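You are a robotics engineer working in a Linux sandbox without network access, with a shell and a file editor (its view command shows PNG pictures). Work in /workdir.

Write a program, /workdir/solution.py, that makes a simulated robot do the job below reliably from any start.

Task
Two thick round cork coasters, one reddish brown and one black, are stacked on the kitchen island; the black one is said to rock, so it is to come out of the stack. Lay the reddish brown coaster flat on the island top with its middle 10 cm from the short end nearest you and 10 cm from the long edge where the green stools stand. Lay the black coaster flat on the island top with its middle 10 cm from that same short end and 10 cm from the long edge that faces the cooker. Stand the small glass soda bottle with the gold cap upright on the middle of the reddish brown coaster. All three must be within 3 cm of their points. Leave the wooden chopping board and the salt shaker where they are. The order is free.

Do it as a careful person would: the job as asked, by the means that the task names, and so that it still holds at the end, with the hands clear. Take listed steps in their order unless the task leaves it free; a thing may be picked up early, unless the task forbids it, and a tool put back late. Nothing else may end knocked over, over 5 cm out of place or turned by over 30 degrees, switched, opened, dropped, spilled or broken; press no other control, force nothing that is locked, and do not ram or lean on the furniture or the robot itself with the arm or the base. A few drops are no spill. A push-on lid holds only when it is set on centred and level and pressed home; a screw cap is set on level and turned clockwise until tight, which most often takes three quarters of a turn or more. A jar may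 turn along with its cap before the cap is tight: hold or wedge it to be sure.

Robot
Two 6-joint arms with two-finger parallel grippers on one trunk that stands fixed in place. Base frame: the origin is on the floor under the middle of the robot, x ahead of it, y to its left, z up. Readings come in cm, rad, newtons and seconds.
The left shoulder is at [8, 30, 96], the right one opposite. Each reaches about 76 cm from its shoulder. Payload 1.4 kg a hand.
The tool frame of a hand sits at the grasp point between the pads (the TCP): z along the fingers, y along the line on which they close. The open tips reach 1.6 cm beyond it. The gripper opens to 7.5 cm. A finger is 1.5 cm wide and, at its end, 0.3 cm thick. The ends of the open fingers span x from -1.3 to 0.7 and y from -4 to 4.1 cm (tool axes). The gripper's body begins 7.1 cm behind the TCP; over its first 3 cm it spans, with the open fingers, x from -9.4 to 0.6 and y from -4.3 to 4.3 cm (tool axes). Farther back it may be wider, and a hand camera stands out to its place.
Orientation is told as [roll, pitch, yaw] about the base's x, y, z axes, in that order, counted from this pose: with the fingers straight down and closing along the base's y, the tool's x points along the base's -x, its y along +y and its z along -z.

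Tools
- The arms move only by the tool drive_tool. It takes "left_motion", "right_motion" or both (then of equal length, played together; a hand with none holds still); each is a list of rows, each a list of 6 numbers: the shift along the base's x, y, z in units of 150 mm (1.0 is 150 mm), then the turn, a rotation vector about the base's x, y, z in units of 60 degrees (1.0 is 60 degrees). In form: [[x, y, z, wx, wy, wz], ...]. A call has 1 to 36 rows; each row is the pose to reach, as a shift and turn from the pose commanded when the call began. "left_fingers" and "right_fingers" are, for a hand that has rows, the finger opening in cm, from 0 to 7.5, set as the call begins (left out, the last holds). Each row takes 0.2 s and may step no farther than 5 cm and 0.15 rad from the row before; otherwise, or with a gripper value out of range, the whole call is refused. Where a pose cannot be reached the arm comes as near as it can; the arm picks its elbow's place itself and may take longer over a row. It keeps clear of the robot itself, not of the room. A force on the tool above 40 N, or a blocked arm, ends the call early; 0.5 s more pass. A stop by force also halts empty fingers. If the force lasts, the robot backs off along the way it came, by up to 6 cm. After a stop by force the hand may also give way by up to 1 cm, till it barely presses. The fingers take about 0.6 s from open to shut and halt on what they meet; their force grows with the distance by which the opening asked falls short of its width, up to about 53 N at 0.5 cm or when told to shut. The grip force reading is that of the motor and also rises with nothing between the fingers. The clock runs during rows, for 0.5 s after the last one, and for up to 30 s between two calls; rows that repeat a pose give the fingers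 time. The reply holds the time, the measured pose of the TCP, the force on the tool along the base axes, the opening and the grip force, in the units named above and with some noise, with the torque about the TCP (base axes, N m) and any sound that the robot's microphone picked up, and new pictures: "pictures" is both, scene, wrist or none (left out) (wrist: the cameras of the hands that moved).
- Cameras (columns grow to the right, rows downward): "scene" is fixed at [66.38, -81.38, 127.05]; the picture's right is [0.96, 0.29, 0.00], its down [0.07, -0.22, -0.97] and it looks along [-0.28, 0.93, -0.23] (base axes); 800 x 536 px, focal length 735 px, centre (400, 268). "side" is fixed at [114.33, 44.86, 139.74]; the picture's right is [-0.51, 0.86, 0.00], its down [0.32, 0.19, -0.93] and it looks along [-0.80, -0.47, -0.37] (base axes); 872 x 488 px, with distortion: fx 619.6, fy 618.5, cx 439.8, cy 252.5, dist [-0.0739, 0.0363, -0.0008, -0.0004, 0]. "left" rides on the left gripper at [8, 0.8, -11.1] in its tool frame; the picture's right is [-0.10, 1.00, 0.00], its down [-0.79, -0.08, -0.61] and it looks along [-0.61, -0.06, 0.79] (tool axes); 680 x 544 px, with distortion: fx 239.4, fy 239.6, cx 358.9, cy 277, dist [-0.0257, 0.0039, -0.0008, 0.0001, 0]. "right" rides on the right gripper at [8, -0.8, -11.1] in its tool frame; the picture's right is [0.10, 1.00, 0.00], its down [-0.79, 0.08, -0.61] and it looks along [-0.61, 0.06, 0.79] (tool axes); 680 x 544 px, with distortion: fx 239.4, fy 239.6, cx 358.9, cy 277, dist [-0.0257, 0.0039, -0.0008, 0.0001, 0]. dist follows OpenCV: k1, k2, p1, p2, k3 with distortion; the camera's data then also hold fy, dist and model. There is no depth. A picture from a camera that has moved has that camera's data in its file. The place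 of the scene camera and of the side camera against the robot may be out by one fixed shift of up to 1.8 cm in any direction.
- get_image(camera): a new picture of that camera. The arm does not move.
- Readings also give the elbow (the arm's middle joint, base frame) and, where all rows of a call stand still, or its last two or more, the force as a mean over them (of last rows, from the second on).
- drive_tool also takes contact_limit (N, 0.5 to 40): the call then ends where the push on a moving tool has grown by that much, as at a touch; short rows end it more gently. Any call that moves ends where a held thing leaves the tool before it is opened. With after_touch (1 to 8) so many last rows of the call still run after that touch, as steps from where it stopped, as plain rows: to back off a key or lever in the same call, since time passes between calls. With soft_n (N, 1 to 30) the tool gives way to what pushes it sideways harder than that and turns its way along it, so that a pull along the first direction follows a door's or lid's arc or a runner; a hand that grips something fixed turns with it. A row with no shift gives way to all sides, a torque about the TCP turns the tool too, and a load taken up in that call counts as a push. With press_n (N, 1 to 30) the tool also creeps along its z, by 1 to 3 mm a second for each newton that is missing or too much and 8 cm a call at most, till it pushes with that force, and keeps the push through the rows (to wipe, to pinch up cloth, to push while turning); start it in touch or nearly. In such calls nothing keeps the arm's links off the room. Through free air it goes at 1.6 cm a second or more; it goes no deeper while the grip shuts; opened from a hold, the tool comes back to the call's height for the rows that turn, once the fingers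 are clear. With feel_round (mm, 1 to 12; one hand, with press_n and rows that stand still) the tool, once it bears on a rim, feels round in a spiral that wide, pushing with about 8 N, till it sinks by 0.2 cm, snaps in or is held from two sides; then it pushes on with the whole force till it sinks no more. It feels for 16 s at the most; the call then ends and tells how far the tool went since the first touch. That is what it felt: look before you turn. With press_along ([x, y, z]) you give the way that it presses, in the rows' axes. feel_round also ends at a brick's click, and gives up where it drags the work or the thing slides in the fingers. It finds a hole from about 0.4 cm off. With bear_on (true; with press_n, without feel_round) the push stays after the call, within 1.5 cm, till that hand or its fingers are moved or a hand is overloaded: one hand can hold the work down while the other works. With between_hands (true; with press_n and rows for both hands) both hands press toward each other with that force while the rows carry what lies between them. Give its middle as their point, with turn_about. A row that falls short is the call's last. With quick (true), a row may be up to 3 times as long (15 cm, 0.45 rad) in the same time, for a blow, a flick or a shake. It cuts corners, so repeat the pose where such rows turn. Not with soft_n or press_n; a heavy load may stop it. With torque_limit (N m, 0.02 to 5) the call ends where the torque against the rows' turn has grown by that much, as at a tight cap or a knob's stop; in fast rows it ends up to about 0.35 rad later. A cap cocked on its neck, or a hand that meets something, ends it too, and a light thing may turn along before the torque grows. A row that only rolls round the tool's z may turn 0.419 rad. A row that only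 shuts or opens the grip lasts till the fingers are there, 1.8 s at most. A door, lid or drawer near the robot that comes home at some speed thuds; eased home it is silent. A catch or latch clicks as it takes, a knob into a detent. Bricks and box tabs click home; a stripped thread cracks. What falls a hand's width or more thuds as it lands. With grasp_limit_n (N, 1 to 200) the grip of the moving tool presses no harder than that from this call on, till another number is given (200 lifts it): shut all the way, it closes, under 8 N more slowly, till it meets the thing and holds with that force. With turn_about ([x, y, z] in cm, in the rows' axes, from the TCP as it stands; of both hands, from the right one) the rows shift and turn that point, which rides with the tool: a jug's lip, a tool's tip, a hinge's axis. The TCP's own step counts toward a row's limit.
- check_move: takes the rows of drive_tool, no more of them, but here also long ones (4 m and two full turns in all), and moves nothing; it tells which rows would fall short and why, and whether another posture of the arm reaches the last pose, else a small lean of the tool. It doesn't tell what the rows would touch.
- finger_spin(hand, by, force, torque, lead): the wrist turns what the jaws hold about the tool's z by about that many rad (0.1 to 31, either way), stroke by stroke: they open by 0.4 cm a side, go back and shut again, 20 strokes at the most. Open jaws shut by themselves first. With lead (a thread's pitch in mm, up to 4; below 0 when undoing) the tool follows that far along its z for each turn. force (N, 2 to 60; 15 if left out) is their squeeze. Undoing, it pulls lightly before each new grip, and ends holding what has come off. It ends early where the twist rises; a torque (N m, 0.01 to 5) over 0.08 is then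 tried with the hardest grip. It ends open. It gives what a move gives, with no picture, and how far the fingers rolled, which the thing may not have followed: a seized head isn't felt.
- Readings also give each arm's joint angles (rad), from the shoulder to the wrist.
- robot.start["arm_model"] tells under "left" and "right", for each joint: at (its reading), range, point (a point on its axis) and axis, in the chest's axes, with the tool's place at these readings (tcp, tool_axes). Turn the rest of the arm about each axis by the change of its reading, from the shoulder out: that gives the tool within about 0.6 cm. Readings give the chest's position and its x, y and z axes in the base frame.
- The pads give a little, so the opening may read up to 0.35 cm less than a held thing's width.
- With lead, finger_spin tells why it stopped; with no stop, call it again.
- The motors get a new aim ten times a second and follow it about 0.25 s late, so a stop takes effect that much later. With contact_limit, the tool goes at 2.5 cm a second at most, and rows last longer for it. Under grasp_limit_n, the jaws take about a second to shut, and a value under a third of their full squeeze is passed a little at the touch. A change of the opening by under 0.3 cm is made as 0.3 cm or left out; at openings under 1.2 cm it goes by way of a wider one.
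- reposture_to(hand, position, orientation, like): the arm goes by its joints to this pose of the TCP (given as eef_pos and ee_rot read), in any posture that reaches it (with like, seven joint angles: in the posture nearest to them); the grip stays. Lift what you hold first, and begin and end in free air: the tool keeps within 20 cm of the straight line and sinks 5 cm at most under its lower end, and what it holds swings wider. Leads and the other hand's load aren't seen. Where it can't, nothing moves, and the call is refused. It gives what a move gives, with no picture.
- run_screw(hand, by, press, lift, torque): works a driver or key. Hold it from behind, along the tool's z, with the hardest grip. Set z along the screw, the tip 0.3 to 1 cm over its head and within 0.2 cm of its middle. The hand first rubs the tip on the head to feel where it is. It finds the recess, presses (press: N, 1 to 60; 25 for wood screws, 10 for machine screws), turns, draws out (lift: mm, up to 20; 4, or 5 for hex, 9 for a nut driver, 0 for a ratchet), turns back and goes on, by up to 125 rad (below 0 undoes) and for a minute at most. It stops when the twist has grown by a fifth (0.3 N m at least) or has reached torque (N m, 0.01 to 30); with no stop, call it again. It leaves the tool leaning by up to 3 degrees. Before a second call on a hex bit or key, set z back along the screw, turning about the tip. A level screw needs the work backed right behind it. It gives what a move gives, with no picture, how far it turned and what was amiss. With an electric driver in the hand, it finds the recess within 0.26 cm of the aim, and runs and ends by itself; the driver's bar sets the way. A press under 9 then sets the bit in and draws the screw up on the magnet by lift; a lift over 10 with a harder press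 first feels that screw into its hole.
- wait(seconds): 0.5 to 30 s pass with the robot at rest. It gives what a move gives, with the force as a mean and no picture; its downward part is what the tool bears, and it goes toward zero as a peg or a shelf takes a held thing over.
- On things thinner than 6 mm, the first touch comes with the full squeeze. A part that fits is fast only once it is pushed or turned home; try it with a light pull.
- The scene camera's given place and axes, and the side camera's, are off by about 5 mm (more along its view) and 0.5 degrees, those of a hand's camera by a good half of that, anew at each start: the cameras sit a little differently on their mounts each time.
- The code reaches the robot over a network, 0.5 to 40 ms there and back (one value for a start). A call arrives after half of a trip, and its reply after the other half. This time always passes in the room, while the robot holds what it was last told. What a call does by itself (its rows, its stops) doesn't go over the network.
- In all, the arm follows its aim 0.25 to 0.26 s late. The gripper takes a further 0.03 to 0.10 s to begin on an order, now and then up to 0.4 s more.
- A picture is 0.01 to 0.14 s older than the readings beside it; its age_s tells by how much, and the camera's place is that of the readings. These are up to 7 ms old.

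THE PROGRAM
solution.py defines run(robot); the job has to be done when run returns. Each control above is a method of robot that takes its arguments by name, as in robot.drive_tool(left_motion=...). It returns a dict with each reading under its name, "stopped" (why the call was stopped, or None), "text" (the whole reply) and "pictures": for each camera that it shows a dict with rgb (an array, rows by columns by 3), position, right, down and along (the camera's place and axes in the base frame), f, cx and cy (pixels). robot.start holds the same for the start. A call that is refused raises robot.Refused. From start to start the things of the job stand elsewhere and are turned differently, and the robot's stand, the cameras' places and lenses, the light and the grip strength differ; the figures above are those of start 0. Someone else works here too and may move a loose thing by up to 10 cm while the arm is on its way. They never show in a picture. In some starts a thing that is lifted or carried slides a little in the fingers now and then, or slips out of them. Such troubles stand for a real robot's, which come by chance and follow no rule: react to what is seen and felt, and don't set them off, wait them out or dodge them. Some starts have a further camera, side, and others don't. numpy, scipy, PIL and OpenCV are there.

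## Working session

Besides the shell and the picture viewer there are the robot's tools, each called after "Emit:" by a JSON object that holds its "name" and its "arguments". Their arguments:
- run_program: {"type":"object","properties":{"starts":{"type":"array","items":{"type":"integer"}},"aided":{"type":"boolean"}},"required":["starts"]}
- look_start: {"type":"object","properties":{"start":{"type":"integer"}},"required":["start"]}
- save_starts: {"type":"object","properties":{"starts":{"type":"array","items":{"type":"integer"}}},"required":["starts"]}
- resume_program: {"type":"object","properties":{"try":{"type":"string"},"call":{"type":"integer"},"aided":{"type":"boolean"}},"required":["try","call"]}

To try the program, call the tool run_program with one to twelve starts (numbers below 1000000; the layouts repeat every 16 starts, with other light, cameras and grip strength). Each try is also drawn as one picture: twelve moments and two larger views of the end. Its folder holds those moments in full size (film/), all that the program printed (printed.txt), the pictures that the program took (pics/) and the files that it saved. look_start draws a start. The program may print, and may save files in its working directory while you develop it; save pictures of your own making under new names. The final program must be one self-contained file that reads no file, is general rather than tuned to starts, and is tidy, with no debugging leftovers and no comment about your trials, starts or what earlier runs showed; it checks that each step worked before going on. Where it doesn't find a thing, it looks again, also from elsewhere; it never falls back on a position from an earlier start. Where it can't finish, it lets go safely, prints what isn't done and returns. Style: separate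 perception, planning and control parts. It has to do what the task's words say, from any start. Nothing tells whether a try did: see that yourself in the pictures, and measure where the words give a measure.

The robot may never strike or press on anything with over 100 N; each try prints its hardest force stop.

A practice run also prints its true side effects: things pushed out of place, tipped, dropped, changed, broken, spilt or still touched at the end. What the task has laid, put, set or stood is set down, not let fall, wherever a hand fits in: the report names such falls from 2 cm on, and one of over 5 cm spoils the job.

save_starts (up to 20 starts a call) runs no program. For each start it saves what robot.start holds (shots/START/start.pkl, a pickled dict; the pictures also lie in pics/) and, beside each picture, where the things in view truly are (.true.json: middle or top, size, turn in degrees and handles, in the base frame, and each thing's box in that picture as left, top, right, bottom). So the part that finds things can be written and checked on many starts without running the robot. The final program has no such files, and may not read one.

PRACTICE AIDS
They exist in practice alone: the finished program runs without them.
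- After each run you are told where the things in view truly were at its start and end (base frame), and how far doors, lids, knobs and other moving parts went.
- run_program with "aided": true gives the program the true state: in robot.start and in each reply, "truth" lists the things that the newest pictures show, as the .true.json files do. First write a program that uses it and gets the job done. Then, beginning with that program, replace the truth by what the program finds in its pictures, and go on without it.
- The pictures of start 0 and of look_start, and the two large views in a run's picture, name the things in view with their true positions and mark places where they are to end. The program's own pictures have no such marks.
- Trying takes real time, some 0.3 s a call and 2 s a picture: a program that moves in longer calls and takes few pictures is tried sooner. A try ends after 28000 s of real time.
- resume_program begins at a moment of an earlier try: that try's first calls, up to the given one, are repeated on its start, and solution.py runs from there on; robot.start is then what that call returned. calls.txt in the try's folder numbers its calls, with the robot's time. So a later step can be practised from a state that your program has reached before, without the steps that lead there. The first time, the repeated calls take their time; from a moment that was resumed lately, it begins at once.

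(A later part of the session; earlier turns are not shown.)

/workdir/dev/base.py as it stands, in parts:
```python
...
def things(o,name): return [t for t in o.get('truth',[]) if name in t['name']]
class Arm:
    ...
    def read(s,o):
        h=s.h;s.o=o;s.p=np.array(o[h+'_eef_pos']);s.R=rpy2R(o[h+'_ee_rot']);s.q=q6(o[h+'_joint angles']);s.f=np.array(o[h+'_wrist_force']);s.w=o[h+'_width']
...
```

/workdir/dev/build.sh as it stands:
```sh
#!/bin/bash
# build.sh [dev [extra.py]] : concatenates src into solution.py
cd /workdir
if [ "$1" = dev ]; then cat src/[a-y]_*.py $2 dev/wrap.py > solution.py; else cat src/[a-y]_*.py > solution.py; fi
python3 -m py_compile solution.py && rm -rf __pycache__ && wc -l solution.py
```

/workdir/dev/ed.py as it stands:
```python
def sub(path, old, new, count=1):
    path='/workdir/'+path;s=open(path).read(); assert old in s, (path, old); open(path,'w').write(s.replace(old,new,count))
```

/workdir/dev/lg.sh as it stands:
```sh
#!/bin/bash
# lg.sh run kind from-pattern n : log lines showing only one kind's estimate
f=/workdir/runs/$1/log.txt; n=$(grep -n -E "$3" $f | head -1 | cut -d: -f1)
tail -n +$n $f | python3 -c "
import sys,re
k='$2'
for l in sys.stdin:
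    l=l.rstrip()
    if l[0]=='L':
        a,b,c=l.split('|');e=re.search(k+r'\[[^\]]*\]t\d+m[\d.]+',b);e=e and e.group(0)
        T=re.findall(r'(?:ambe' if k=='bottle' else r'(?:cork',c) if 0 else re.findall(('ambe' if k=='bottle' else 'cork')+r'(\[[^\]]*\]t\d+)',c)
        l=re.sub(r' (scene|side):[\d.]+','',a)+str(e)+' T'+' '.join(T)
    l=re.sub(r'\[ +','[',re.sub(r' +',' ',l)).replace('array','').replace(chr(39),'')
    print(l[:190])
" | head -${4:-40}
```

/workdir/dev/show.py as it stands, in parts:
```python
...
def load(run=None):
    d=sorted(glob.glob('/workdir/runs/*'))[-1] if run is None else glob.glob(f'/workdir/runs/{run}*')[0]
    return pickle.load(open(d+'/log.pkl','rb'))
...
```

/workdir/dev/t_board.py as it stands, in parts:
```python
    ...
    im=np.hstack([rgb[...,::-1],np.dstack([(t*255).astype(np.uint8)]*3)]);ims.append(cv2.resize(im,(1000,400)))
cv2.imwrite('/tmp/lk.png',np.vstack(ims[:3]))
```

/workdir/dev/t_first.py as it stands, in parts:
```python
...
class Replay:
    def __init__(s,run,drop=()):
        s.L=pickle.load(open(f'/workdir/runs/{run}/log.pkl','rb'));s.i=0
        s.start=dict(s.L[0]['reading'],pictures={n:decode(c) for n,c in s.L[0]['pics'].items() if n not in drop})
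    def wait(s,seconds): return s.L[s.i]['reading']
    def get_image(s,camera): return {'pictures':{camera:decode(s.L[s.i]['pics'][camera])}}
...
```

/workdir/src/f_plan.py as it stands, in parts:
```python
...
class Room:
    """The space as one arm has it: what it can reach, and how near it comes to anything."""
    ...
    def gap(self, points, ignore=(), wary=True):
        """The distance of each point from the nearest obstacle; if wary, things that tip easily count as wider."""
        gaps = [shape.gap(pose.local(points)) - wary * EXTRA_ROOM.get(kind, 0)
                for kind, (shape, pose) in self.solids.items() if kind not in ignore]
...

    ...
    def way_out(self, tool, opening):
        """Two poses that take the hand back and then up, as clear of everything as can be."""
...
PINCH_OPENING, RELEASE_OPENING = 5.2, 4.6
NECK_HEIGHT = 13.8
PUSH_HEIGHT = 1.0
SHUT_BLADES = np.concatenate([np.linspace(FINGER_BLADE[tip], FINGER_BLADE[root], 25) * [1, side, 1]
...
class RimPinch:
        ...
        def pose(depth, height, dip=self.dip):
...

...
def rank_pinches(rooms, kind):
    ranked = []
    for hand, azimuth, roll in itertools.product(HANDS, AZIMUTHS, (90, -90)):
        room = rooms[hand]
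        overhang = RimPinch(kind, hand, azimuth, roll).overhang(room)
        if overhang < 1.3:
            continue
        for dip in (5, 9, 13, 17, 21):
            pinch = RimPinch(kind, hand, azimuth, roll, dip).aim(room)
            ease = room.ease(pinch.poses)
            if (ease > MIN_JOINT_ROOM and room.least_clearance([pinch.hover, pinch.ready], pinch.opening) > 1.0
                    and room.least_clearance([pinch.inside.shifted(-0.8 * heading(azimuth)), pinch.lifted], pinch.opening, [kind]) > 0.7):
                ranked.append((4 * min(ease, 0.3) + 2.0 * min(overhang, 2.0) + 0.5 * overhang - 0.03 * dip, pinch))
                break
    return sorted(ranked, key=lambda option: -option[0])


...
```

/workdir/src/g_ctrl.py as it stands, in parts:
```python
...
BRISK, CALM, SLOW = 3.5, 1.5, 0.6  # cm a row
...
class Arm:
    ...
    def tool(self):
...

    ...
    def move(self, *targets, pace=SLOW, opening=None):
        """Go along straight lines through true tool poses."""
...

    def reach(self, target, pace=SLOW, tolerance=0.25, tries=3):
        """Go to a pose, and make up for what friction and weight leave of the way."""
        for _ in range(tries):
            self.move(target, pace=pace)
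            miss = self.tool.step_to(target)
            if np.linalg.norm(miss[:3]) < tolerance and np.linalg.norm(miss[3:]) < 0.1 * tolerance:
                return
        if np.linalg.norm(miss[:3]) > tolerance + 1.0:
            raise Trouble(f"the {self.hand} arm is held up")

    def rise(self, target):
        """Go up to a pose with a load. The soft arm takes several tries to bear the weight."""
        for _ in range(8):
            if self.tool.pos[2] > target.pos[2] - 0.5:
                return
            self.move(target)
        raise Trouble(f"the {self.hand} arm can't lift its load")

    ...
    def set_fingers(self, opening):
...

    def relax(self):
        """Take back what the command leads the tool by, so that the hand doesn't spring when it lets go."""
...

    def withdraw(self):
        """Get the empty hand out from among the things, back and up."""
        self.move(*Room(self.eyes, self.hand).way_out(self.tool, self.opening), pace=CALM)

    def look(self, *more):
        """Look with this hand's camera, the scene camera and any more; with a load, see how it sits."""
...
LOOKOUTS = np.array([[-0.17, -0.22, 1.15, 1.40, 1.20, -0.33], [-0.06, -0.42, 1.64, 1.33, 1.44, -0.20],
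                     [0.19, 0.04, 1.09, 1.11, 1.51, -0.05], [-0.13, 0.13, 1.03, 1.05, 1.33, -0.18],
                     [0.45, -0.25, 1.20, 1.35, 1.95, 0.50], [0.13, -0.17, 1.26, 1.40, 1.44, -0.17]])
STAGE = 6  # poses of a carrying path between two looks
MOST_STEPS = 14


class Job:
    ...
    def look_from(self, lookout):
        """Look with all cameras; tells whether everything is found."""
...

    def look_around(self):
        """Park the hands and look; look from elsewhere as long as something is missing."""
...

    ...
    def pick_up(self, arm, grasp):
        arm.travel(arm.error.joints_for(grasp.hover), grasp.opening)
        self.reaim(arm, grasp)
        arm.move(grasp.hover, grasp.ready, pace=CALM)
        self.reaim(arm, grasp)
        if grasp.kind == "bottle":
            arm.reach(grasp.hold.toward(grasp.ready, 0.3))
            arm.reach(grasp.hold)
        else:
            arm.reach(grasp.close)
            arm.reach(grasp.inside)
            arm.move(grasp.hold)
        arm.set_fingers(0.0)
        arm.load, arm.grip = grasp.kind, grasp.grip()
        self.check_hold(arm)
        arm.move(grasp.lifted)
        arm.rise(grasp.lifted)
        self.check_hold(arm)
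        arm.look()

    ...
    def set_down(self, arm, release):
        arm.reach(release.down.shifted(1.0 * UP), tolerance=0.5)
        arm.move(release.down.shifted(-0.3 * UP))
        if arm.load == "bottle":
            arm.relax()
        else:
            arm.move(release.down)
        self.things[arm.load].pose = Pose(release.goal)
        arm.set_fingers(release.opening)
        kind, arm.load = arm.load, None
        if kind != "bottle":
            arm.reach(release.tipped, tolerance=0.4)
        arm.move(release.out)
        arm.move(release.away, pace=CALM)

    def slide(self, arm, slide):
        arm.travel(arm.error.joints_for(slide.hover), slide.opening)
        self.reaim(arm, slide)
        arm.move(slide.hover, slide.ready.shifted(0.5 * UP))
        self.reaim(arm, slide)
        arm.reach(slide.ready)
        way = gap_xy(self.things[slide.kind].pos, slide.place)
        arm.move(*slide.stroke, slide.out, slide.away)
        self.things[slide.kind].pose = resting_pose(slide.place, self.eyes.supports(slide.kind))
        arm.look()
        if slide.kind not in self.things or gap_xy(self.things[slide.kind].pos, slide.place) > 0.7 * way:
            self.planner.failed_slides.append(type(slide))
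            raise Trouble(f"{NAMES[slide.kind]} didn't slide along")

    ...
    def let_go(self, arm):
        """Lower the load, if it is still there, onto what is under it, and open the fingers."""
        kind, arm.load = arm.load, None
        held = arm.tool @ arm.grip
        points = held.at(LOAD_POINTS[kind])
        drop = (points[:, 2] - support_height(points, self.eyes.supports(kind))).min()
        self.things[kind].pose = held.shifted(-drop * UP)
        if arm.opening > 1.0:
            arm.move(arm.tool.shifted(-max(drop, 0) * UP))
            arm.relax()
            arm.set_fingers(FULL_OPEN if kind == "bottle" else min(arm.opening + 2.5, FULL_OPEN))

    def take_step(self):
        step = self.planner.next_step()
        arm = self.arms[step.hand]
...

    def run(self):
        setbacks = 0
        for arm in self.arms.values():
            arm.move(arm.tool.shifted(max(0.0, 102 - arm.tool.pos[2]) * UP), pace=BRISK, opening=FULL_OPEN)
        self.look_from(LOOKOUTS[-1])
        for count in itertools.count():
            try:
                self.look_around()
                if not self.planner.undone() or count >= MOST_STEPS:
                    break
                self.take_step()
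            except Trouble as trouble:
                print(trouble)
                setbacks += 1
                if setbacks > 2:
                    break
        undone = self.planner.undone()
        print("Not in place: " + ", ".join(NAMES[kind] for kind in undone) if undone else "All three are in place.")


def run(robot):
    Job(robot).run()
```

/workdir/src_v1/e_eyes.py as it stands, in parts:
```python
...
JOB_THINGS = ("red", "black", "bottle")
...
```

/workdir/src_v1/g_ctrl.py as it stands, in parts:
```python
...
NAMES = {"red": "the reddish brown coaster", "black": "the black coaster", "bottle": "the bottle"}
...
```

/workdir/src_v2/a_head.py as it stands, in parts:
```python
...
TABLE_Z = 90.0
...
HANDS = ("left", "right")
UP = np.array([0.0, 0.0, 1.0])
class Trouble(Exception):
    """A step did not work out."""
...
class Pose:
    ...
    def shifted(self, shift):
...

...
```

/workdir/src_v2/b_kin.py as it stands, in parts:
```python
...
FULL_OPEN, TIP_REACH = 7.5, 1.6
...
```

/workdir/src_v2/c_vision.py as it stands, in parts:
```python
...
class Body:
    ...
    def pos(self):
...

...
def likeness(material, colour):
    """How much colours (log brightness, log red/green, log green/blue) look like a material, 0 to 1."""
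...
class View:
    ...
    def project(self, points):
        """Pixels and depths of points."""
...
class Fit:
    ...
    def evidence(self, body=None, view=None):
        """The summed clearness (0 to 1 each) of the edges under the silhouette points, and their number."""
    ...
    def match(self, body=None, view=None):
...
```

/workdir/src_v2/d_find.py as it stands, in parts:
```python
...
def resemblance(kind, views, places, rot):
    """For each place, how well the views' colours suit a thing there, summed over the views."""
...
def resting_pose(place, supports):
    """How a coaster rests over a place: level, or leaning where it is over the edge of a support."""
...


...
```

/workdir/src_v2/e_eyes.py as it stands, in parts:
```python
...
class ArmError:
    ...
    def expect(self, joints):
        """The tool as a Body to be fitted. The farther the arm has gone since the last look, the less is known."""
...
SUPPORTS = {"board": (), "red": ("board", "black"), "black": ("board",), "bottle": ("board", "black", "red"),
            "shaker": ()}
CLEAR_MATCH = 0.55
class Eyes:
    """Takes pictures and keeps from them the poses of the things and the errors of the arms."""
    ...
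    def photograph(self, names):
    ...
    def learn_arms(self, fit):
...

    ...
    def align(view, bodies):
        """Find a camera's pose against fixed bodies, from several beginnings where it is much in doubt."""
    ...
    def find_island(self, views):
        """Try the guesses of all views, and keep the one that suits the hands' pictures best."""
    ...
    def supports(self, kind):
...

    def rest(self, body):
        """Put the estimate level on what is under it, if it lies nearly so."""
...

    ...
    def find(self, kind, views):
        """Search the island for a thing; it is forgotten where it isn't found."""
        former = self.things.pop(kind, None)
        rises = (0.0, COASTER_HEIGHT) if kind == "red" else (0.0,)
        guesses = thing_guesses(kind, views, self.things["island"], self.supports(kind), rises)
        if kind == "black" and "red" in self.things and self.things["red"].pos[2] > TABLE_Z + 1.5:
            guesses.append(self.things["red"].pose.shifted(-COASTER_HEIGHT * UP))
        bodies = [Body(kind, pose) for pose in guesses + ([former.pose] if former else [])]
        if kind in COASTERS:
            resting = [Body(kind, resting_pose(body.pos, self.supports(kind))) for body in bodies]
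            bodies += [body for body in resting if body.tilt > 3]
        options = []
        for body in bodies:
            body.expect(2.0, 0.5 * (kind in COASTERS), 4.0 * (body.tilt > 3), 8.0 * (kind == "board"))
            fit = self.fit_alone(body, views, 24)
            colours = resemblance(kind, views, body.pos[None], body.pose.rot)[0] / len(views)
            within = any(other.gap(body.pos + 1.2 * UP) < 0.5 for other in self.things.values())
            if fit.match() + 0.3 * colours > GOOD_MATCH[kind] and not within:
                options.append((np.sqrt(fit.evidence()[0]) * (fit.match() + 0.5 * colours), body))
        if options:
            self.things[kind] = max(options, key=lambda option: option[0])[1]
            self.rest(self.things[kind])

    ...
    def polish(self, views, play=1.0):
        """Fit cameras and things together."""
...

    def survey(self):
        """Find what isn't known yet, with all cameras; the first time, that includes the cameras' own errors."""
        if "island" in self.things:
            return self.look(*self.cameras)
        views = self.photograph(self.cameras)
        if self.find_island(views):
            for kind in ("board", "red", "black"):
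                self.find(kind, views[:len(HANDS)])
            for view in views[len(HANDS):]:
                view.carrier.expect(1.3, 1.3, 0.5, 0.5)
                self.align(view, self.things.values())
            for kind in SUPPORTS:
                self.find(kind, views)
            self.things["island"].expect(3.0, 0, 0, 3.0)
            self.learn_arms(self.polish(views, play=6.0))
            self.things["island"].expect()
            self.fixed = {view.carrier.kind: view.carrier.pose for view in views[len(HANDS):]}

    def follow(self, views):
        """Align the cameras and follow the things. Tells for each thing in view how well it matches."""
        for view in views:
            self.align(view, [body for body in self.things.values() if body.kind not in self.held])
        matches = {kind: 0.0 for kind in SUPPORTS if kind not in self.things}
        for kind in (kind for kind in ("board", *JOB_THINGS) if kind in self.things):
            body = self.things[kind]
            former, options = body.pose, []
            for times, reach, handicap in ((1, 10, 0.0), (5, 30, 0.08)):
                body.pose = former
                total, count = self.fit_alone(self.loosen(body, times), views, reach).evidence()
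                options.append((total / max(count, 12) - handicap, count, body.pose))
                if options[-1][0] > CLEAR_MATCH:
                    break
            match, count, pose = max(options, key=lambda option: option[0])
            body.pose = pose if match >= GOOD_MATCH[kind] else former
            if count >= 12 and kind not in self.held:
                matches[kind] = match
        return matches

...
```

```bash
cd /workdir/dev; n=$(grep -n 'PLAN black' ../runs/011_start53/log.txt | sed -n 2p | cut -d: -f1); tail -n +$n ../runs/011_start53/log.txt | grep -v '^L' | head -16 | sed -E 's/ +/ /g; s/\[ /[/g' | cut -c1-200; python3 - <<'EOF'
import re,glob,numpy as np
# final misses of reach() sequences in pick_up and set_down
R={}
for f in glob.glob('/workdir/runs/01[01]_*/log.txt'):
    if '53' in f: continue
    prev=None
    for l in open(f):
        m=re.match(r'#\d+ \d+ \w (\S+) n(\d+) p\[.*?\] dip\S+ e\[(.*?)\]([\d.]+) f\[(.*?)\]',l)
        if m and 'reach<' in m[1]:
            R.setdefault((m[1],'long' if int(m[2])>4 else 'short'),[]).append((np.linalg.norm(np.array(m[3].split(),float)),np.linalg.norm(np.array(m[5].split(),float))))
for k,v in R.items(): print(k,len(v),np.percentile(v,[50,90,99,100],axis=0).T.round(1).tolist())
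EOF
```

```text
PLAN black RimPinch goal [47.8 -30.9 90. ] {'hand': 'right', 'azimuth': 20.0, 'roll': 90.0, 'dip': 17.0, 'depth': 2.4} 2s
#81 107 r travel<pick_up n14 p[51.2 -11.3 102.5] dip17 e[-0.2 -0. 0.6]0.7 f[0. -0. 3.] w5.18 
#85 111 r move<pick_up n7 p[53.1 -10.4 96.3] dip14 e[0.3 0.2 1.3]2.8 f[-1. 0. 4.] w5.18 
#89 115 r move<reach<pick_up n7 p[55.3 -9.5 96.2] dip15 e[-0.1 0.3 1.2]2.1 f[-6. -2. 5.] w5.18 
#90 116 r move<reach<pick_up n4 p[55.7 -9.5 96.1] dip15 e[0.3 0.2 1.1]1.5 f[-7. -2. 7.] w5.15 
#91 118 r move<reach<pick_up n4 p[55.7 -9.5 96.1] dip15 e[0.4 0.2 1.1]1.8 f[-6. -2. 9.] w5.15 
#92 120 r move<reach<pick_up n8 p[58.7 -9.1 96. ] dip15 e[0.3 -0.4 1. ]2.2 f[-11. -4. 9.] w5.15 
#93 121 r move<reach<pick_up n4 p[58.9 -8.8 96. ] dip16 e[0.6 -0.3 0.9]1.7 f[-11. -5. 11.] w5.11 
#94 123 r move<reach<pick_up n4 p[58.9 -8.8 95.9] dip16 e[0.6 -0.2 0.9]1.6 f[-10. -5. 13.] w5.11 
#95 124 r move<pick_up n7 p[58.5 -8.9 96.4] dip8 e[0.3 -0.2 0.7]1.9 f[-4. -2. 12.] w5.11 
#96 126 r set_fingers<pick_up n4 p[57.8 -8.9 93.6] dip13 e[-0.6 0.1 -2.8]4.4 f[0. -2. 6.] w0.0 
TROUBLE the black coaster is not in the fingers
FIND black [64.7 -6.4 94.7] -> [67.9 -4.7 92.8]
#102 132 r move<withdraw<recover n7 p[55.7 -9.1 94.4] dip24 e[-2. -0.1 -6.7]11.1 f[0. -1. -4.] w0.0 
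#103 136 r travel<look_from<look_around n16 p[32.1 -29.8 122.3] dip43 e[0.3 0.2 0.9]1.3 f[-1. 1. -3.] w7.49 
PLAN black RimPinch goal [47.8 -30.9 90. ] {'hand': 'right', 'azimuth': 20.0, 'roll': 90.0, 'dip': 17.0, 'depth': 1.7} 1s
('move<reach<pick_up', 'long') 224 [[0.4, 1.6, 2.0, 2.2], [4.7, 8.8, 13.2, 18.4]]
('move<reach<set_down', 'short') 90 [[0.2, 0.6, 0.9, 0.9], [2.4, 4.2, 8.4, 9.3]]
('move<reach<set_down', 'long') 66 [[0.4, 0.6, 0.9, 0.9], [3.0, 4.1, 6.7, 8.1]]
('move<reach<pick_up', 'short') 126 [[0.2, 0.7, 1.4, 1.4], [3.7, 6.4, 11.4, 16.2]]
('move<reach<slide', 'long') 15 [[0.6, 0.9, 0.9, 0.9], [5.7, 8.9, 9.9, 10.0]]
('move<reach<slide', 'short') 26 [[0.4, 0.5, 0.7, 0.7], [3.4, 7.5, 9.6, 10.3]]
```

```bash
cd /workdir/dev; python3 - <<'EOF'
import re,glob,numpy as np
R={}
for f in sorted(glob.glob('/workdir/runs/0[01][019]_*/log.txt')):
    lead=np.zeros(3);kind=None;seq=[]
    for l in open(f):
        if l.startswith('PLAN'): kind='bottle' if 'bottle' in l else 'coaster'
        m=re.match(r'#\d+ \d+ \w (\S+) n(\d+) p\[.*?\] dip\S+ e\[(.*?)\]([\d.]+) f\[(.*?)\]',l)
        if not m: continue
        e=np.array(m[3].split(),float);lead=lead*0 if 'travel' in m[1] else lead-e
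        if 'reach<pick_up' in m[1]: seq.append((np.linalg.norm(lead),np.linalg.norm(e),lead[2]))
        if 'set_fingers<pick_up' in m[1] and seq:
            R.setdefault(kind,[]).append((max(s[0] for s in seq),seq[-1][1],min(s[2] for s in seq),f[14:25]));seq=[]
for k,v in R.items():
    print(k,len(v),np.percentile([x[:3] for x in v],[0,50,90,100],axis=0).T.round(1).tolist())
    print([(round(float(x[0]),1),round(float(x[1]),1),round(float(x[2]),1),x[3]) for x in sorted(v)[-7:]])
EOF
```

```text
coaster 58 [[0.1, 0.6, 2.2, 7.9], [0.0, 0.1, 0.2, 1.1], [-7.5, 0.1, 0.3, 0.4]]
[(2.2, 0.1, 0.0, '009_start33'), (2.2, 0.1, 0.2, '010_start36'), (2.2, 0.1, 0.1, '010_start40'), (2.3, 0.1, 0.1, '009_start45'), (2.3, 0.1, 0.2, '010_start37'), (7.7, 1.0, -7.5, '011_start53'), (7.9, 1.1, -7.5, '011_start53')]
bottle 30 [[0.4, 1.1, 2.0, 5.7], [0.0, 0.1, 0.2, 0.5], [-0.4, 0.1, 0.4, 0.5]]
[(1.4, 0.5, 0.1, '010_start40'), (1.6, 0.1, 0.5, '010_start36'), (1.7, 0.1, 0.2, '010_start42'), (1.8, 0.1, -0.1, '009_start45'), (3.9, 0.1, -0.2, '010_start44'), (4.9, 0.2, 0.0, '010_start48'), (5.7, 0.1, 0.2, '010_start48')]
```

```bash
cd /workdir/dev; ./lg.sh 010_start48 bottle 'PLAN bottle' 24 2>/dev/null
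```

```text
PLAN bottle NeckGrasp goal [49.2 18.8 92.4] {hand: left, azimuth: -40.0, dip: 10.0} 1s
#98 134 l travel<pick_up n13 p[66.4 20.6 107.6] dip10 e[-0.3 0.2 0.8]1.1 f[-1. -0. 2.] w7.5
L14 left:0.74(0.2,0.5) bottle[75.2 13.4 90. ]t0m0.65 T[74.5, 13.6, 98.2]t0
#102 138 l move<pick_up n6 p[70.3 17.1 103.2] dip11 e[-0.3 -0.1 -0.6]1.1 f[-12. 1. -0.] w7.5
L15 left:0.67(0.2,0.1) bottle[75.1 13.5 90. ]t0m0.65 T[74.5, 13.6, 98.2]t0
#106 142 l move<reach<pick_up n11 p[73.9 14.7 104.3] dip9 e[0.2 0. 0.5]1.3 f[-9. 0. -1.] w7.5
#107 144 l move<reach<pick_up n3 p[73.9 14.6 103.8] dip10 e[0.2 0. -0. ]0.2 f[-12. 1. -2.] w7.5
#108 145 l move<reach<pick_up n5 p[75. 13.6 103.8] dip10 e[-0.1 0.1 0. ]0.3 f[-9. 1. -2.] w7.5
#109 147 l set_fingers<pick_up n4 p[75. 13.5 103.8] dip10 e[0. -0.1 -0. ]0.1 f[-4. 1. -1.] w2.91
#110 148 l move<reach<pick_up n5 p[74.9 13.8 103.8] dip11 e[0.5 -0.3 -1.7]0.7 f[6. -0. -1.] w2.91
#111 150 l move<reach<pick_up n5 p[74.4 14.1 104. ] dip12 e[-0.1 0. -1.6]2.5 f[2. -2. -3.] w2.91
#112 152 l move<reach<pick_up n5 p[74.1 14. 104.1] dip13 e[-0.4 0. -1.5]3.8 f[1. -1. -4.] w2.91
#113 153 l move<reach<pick_up n5 p[74.5 13.9 106.6] dip9 e[0.1 -0.1 1. ]1.4 f[7. -1. 0.] w2.94
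#114 154 l move<reach<pick_up n4 p[74.5 14. 106.4] dip9 e[0. -0. 0.9]1.6 f[-2. -0. -4.] w2.94
#115 156 l move<reach<pick_up n3 p[74.3 13.9 106.4] dip9 e[-0.1 -0.1 0.8]0.9 f[-15. 1. -6.] w2.94
#116 157 l move<reach<pick_up n3 p[74.3 13.9 106.4] dip10 e[-0.1 -0. 0.8]0.8 f[-8. -0. -2.] w2.94
L16 left:0.75(0.1,0.3) bottle[73.2 13.6 90.2]t3m0.70 T[73.0, 13.8, 98.3]t3
TROUBLE there is no way to set the bottle down
L17 left:0.76(0.1,0.1) bottle[73.1 13.8 90.2]t3m0.72 T[73.0, 13.8, 98.3]t3
#123 162 l move<deliver<recover n4 p[73.5 13.8 106.7] dip10 e[0.3 0.2 -1.8]1.3 f[17. -2. 2.] w2.94
L18 left:0.75(0.3,0.3) bottle[72.5 14.3 90.2]t2m0.71 T[72.4, 14.0, 98.3]t2
#127 165 l move<reach<set_down n4 p[73.1 13.8 106.3] dip10 e[0.1 0.2 -0.9]1.7 f[9. -1. -2.] w2.94
#128 166 l move<reach<set_down n4 p[73. 13.7 106.4] dip9 e[0. 0.1 -0.9]1.5 f[4. 0. -3.] w2.94
#129 167 l move<reach<set_down n3 p[73. 13.8 106.5] dip9 e[0. 0.1 -0.8]1.4 f[8. -1. -2.] w2.94
```

```bash
cd /workdir/dev; python3 - <<'EOF'
from ed import sub
f='src/f_plan.py';g='src/g_ctrl.py'
sub(g,'''    def reach(self, target, pace=SLOW, tolerance=0.25, tries=3):
        """Go to a pose, and make up for what friction and weight leave of the way."""
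        for _ in range(tries):
            self.move(target, pace=pace)
''','''    def reach(self, target, tolerance=0.25):
        """Go to a pose, and make up for what friction and weight leave of the way."""
        for _ in range(3):
            self.move(target)
''')
sub(g,"if np.linalg.norm(miss[:3]) > tolerance + 1.0:","if np.linalg.norm(miss[:3]) > 3 * tolerance:")
sub(g,"arm.reach(release.tipped, tolerance=0.4)","arm.reach(release.tipped, tolerance=0.45)")
sub(g,'''"""Go up to a pose with a load. The soft arm takes several tries to bear the weight."""''','''"""Go up to a pose. The soft arm may take several tries, above all with a load."""''')
sub(g,"arm can't lift its load","arm doesn't get up")
sub(g,'''        self.move(*Room(self.eyes, self.hand).way_out(self.tool, self.opening), pace=CALM)
''','''        self.relax()
        corner, end = Room(self.eyes, self.hand).way_out(self.tool, self.opening)
        self.move(corner, end, pace=CALM)
        self.rise(end)
''')
sub(g,'''        arm.move(*slide.stroke, slide.out, slide.away)
        self.things[slide.kind].pose = resting_pose(slide.place, self.eyes.supports(slide.kind))
''','''        arm.move(*slide.stroke)
        self.things[slide.kind].pose = resting_pose(slide.place, self.eyes.supports(slide.kind))
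        arm.move(slide.out, slide.away)
        arm.rise(slide.away)
''')
sub(g,'''        else:
            arm.reach(grasp.close)
''','''        elif grasp.depth < LEAST_PINCH - 0.3:
            raise Trouble(f"too little of {NAMES[grasp.kind]} overhangs")
        else:
            arm.reach(grasp.close)
''')
sub(f,"if overhang < 1.3:","if overhang < LEAST_PINCH:")
sub(f,"NECK_HEIGHT = 13.8\n","LEAST_PINCH = 1.3  # how deep a finger has to get under a rim\nNECK_HEIGHT = 13.8\n")
sub(g,'''            arm.move(arm.tool.shifted(-max(drop, 0) * UP))
            arm.relax()
            arm.set_fingers(FULL_OPEN if kind == "bottle" else min(arm.opening + 2.5, FULL_OPEN))
''','''            try:
                arm.move(arm.tool.shifted(-max(drop, 0) * UP))
                arm.relax()
            finally:
                arm.set_fingers(FULL_OPEN if kind == "bottle" else min(arm.opening + 2.5, FULL_OPEN))
''')
s=open('/workdir/'+g).read()
a=s.index('    def run(self):');b=s.index('def run(robot)')
s=s[:a]+'''    def begin(self):
        """Raise the hands over the height of the things, and take a first look."""
        for arm in self.arms.values():
            arm.move(arm.tool.shifted(max(0.0, START_HEIGHT - arm.tool.pos[2]) * UP), pace=BRISK, opening=FULL_OPEN)
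        self.look_from(LOOKOUTS[-1])

    def run(self):
        setbacks = 0
        for count in itertools.count():
            try:
                if count == 0:
                    self.begin()
                self.look_around()
                if not self.planner.undone() or count >= MOST_STEPS:
                    break
                self.take_step()
            except Trouble as trouble:
                print(trouble)
                setbacks += 1
                if setbacks > MOST_SETBACKS:
                    break
        undone = self.planner.undone()
        print("Not in place: " + ", ".join(NAMES[kind] for kind in undone) if undone else "All three are in place.")


'''+s[b:]
s=s.replace("MOST_STEPS = 14\n","START_HEIGHT = TABLE_Z + 12.0\nMOST_STEPS, MOST_SETBACKS = 16, 3\n")
open('/workdir/'+g,'w').write(s)
EOF
./build.sh dev; export OMP_NUM_THREADS=1 OPENBLAS_NUM_THREADS=1; time python3 t_first.py '009*' '010*' '011*' noside | sed -E 's/ +/ /g; s/\[ /[/g; s/ red:.*black/ black/' | cut -c1-150
```

```text
1920 solution.py
009_start32 1 10s board:[-0.1 -0.1 0. ]y-0 black:[-0.1 -0. -0. ] bottle:[-0.3 0.2 0. ] shaker
009_start33 1 11s board:[-0.3 0.3 0. ]y-0 black:[-0.6 0.5 -0. ] bottle:[-0.2 0.2 0. ] shaker
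009_start35 1 10s board:[0. -0. 0.]y0 black:[0. -0. -0.] bottle:[0.1 0.1 0. ] shaker
009_start40 1 9s board:[0. -0. 0.]y0 black:[-0. 0. -0.] bottle:[-0. 0.2 0. ] shaker
009_start45 1 11s board:[0.1 -0.2 0. ]y-0 black:[-0.2 -0.1 -0. ] bottle:[0.1 -0. 0. ] shaker
009_start46 1 11s board:[0. 0.2 0. ]y0 black:[-0.1 -0.1 -0. ] bottle:[-0.1 0.2 0. ] shaker
010_start34 1 10s board:[-0. 0.1 0. ]y0 black:[-0.1 0.2 -0. ] bottle:[-0.1 0.2 0. ] shaker
010_start36 1 10s board:[0.1 -0. 0. ]y0 black:[-0.1 0.1 -0. ] bottle:[-0. 0.1 0. ] shaker
010_start37 1 11s board:[-0.2 -0.1 0. ]y-0 black:None bottle:[-0.2 0.6 0. ] shaker BAD
010_start38 1 10s board:[-0. -0. 0.]y0 black:[-0.1 0. -0. ] bottle:[-0.1 0. 0. ] shaker
010_start39 1 11s board:[-0. 0.1 0. ]y0 black:[-0.1 -0. -0. ] bottle:[-0.2 0.1 0. ] shaker
010_start40 1 11s board:[0. -0. 0.]y0 black:[-0. 0. -0.] bottle:[-0. 0.2 0. ] shaker
010_start41 1 9s board:[-0. -0.1 0. ]y-0 black:[-0. -0. -0.] bottle:[0.1 0. 0. ] shaker
010_start42 1 9s board:[-0. 0.1 0. ]y0 black:[-0. 0. -0.] bottle:[-0.2 0.1 0. ] shaker
010_start43 1 11s board:[-0.1 0.1 0. ]y0 black:[-0.1 -0. -0. ] bottle:[-0.3 0.1 0. ] shaker
010_start44 1 10s board:[0.1 -0.1 0. ]y-0 black:[-0.1 0. -0. ] bottle:[0. 0.1 0. ] shaker
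010_start47 1 10s board:[-0. 0.1 0. ]y0 black:[-0.1 0.1 0. ] bottle:[0.1 0.6 0. ] shaker
010_start48 1 10s board:[0. -0.1 0. ]y-0 black:[-0. -0. -0.] bottle:[0.2 -0.1 0. ] shaker
011_start49 1 12s board:[0. 0.1 0. ]y-0 black:[0.1 0.1 -0. ] bottle:[0.2 0.2 0. ] shaker
011_start50 1 11s board:[-0. -0.1 0. ]y0 black:[-0.1 0. -0. ] bottle:[-0.1 0.2 0. ] shaker
011_start51 1 11s board:[-0.1 -0.1 0. ]y-0 black:[-0.1 0. -0. ] bottle:[-0.2 0. 0. ] shaker
011_start52 1 10s board:[0.3 -0.2 0. ]y-0 black:[-0.1 0. -0. ] bottle:[0.1 0.2 0. ] shaker
011_start53 1 10s board:[0.1 -0.1 0. ]y0 black:[0. -0. 0.] bottle:[0.3 1.1 0. ] shaker
011_start54 1 10s board:[-0. -0.1 0. ]y-0 black:[-0.1 0. -0. ] bottle:[0. 0.3 0. ] shaker
011_start55 1 11s board:[-0.1 0. 0. ]y0 black:[-0. 0. -0.] bottle:[-0.1 -0. 0. ] shaker
011_start56 1 8s board:[0. -0. 0.]y-0 black:[0.1 0.1 -0. ] bottle:[0.2 0.3 0. ] shaker
011_start57 1 11s board:[0. -0.1 0. ]y-0 black:[-0. 0.1 -0. ] bottle:[0.2 0.1 0. ] shaker
011_start58 1 12s board:[0. -0. 0.]y0 black:[0.1 -0. -0. ] bottle:[-0.1 0. 0. ] shaker
011_start59 1 11s board:[-0.1 0.2 0. ]y0 black:[-0.1 0. -0. ] bottle:[-0.2 0.2 0. ] shaker
011_start60 1 9s board:[-0. 0. 0.]y0 black:[-0. 0.1 0. ] bottle:[-0.1 0.2 0. ] shaker
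real	2m35.724s
user	4m43.695s
sys	0m2.814s
```

```bash
cd /workdir/dev; cat > t_x.py <<'EOF'
from t_first import *
fa=Eyes.fit_alone
def f(s,b,views,reach):
    p=b.pos;r=fa(s,b,views,reach)
    if b.kind=='black': print(len(views),p.round(1),'->',b.pos.round(1),'t%.0f ev %.0f/%d col %.2f'%(b.tilt,*r.evidence(),resemblance('black',views,b.pos[None],b.pose.rot)[0]/len(views)),[round(float(o.gap(b.pos+1.2*UP)),1) for o in s.things.values()],[round(r.match(view=v),2) for v in views])
    return r
Eyes.fit_alone=f
R=Replay('010_start37',('side',));E=Eyes(R);E.survey();print({k:b.pos for k,b in E.things.items()})
ims=[]
for v in E.photograph(E.cameras):
    rgb=R.get_image(v.carrier.kind)['pictures'][v.carrier.kind]['rgb'];t=likeness('black',v.colour);c=v.project(np.array([59.6,-7.4,94]))[0].astype(int)
    cut=lambda a:cv2.resize(a[c[1]-70:c[1]+70,c[0]-80:c[0]+80],(400,350))
    ims.append(np.vstack([cut(rgb[...,::-1]),cut(np.dstack([(t*255).astype(np.uint8)]*3))]))
cv2.imwrite('/tmp/lk.png',np.hstack(ims))
EOF
python3 t_x.py
```

```text
2 [60.4 29.4 90. ] -> [60.  28.7 89.8] t0 ev 5/92 col 0.11 [0.9, 22.5, 25.4] [np.float64(0.07), np.float64(0.04)]
2 [58.2 -8.5 92.8] -> [59.9 -7.4 92.8] t0 ev 14/43 col 0.07 [3.9, 1.2, 0.4] [np.float64(0.02), np.float64(0.58)]
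2 [38.2 -3.4 90. ] -> [40.3 -2.7 89.8] t0 ev 12/146 col -0.00 [0.9, 13.9, 11.4] [np.float64(0.08), np.float64(0.08)]
2 [54.4 29.5 90. ] -> [54.1 27.9 89.8] t0 ev 7/105 col 0.08 [0.9, 21.8, 25.0] [np.float64(0.09), np.float64(0.03)]
2 [59.4 -4.9 92.1] -> [60.9 -6.9 92.1] t0 ev 7/28 col 0.07 [3.2, 0.5, 1.2] [np.float64(0.0), np.float64(0.43)]
3 [60.4 29.4 90. ] -> [62.2 30.6 89.9] t0 ev 11/151 col 0.14 [1.3, 24.3] [np.float64(0.1), np.float64(0.04), np.float64(0.06)]
3 [60.2 -7.6 92.8] -> [60.5 -6.6 92.3] t0 ev 13/114 col 0.13 [3.4, 0.7] [np.float64(0.0), np.float64(0.17), np.float64(0.12)]
3 [65.4 29.4 90. ] -> [65.8 29.6 90.5] t0 ev 12/147 col 0.12 [1.6, 23.3] [np.float64(0.11), np.float64(0.02), np.float64(0.08)]
3 [ 38.1 -24.4  90. ] -> [ 37.6 -23.1  90.2] t0 ev 4/222 col 0.07 [1.2, 18.4] [np.float64(0.0), np.float64(0.0), np.float64(0.04)]
3 [60.9 -6.9 92.8] -> [60.5 -6.6 92.3] t0 ev 13/114 col 0.13 [3.4, 0.7] [np.float64(0.0), np.float64(0.17), np.float64(0.12)]
{'island': array([101.6 ,  -5.57,  90.  ]), 'board': array([70.46, -5.56, 90.  ]), 'bottle': array([74.67, 23.22, 90.  ]), 'shaker': array([94.97, -4.47, 90.  ])}
```

View /tmp/lk.png

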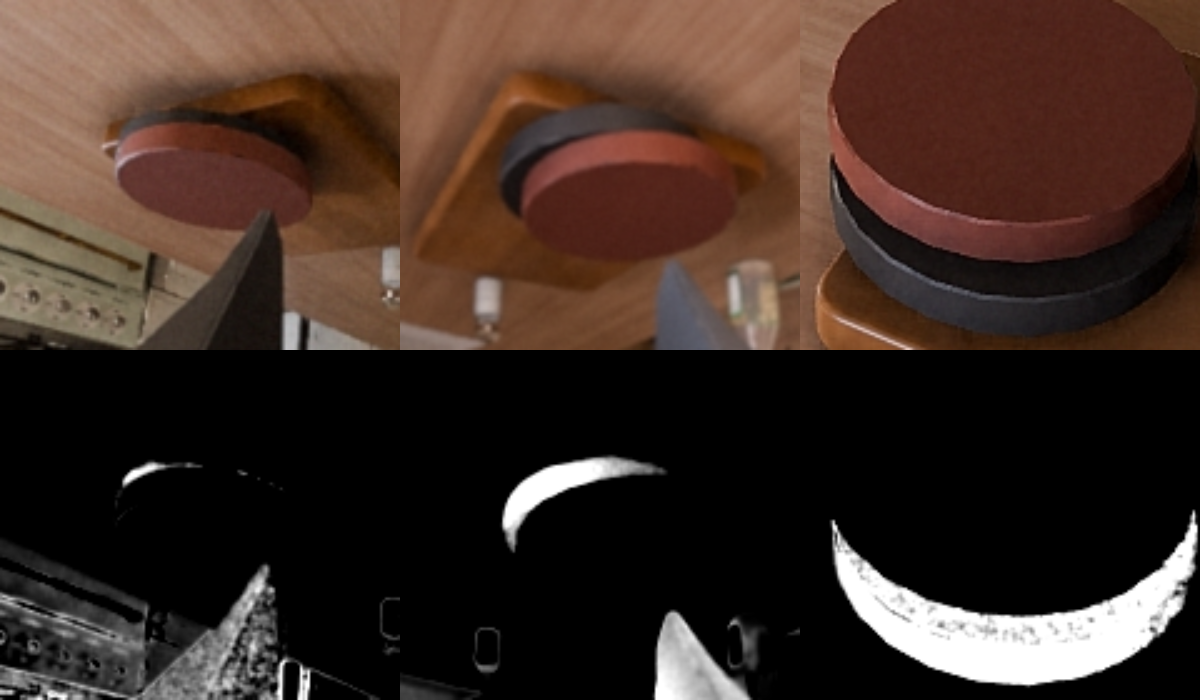

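```bash
cd /workdir/dev; python3 - <<'EOF'
from ed import sub
e='src/e_eyes.py'
s=open('/workdir/'+e).read()
a=s.index('    def survey(self):');b=s.index('    def follow(self, views):')
s=s[:a]+'''    def settle(self, views):
        """Fit cameras, things and the island itself together, all of them loosely."""
        self.things["island"].expect(3.0, 0, 0, 3.0)
        fit = self.polish(views, play=6.0)
        self.things["island"].expect()
        for kind in set(JOB_THINGS) & set(self.things):
            self.rest(self.things[kind])
        return fit

    def survey(self):
        """Find what isn't known yet, with all cameras; the first time, that includes the cameras' own errors."""
        if "island" in self.things:
            self.look(*self.cameras)
            return
        views = self.photograph(self.cameras)
        hand_views, fixed_views = views[:len(HANDS)], views[len(HANDS):]
        if not self.find_island(views):
            return
        for kind in ("board", "red", "black"):
            self.find(kind, hand_views)
        self.settle(hand_views)
        for view in fixed_views:
            view.carrier.expect(1.3, 1.3, 0.5, 0.5)
            self.align(view, self.things.values())
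        fit = self.settle(views)
        for kind in SUPPORTS:
            if kind not in self.things or fit.match(self.things[kind]) < CLEAR_MATCH:
                self.find(kind, views)
        self.learn_arms(self.settle(views))
        self.fixed = {view.carrier.kind: view.carrier.pose for view in fixed_views}

'''+s[b:]
s=s.replace("other.gap(body.pos + 1.2 * UP) < 0.5 for","other.gap(body.pos + 1.2 * UP) < 0.2 for")
open('/workdir/'+e,'w').write(s)
EOF
export OMP_NUM_THREADS=1 OPENBLAS_NUM_THREADS=1; cat > sumfirst.py <<'EOF'
import sys,re,numpy as np
E={}
for l in sys.stdin:
    if 'BAD' in l or 'NO ISL' in l or ' shaker' not in l: print(l.strip())
    for k,v in re.findall(r'(\w+):\[(.*?)\]',l): E.setdefault(k,[]).append(np.array(v.split(),float))
for k,v in E.items(): v=np.array(v);print(k,len(v),'mean',v.mean(0).round(2),'max',np.abs(v).max(0))
EOF
python3 t_first.py '009*' '010*' '011*' noside | python3 sumfirst.py;  python3 t_first.py '009*' '010*' '011*' | python3 sumfirst.py
```

```text
board 30 mean [ 0.01 -0.    0.  ] max [0.3 0.3 0. ]
red 30 mean [-0.07  0.03  0.  ] max [0.5 0.5 0. ]
black 30 mean [-0.07  0.03  0.  ] max [0.6 0.5 0. ]
bottle 30 mean [-0.03  0.2   0.  ] max [0.4 0.9 0. ]
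board 30 mean [ 0.04 -0.01  0.  ] max [0.3 0.1 0. ]
red 30 mean [-0.06  0.01  0.  ] max [0.2 0.2 0. ]
black 30 mean [-0.06  0.01  0.  ] max [0.2 0.2 0. ]
bottle 30 mean [-0.01  0.19  0.  ] max [0.3 0.7 0. ]
```

```bash
cd /workdir/dev; ./build.sh dev
```

```text
1933 solution.py
```

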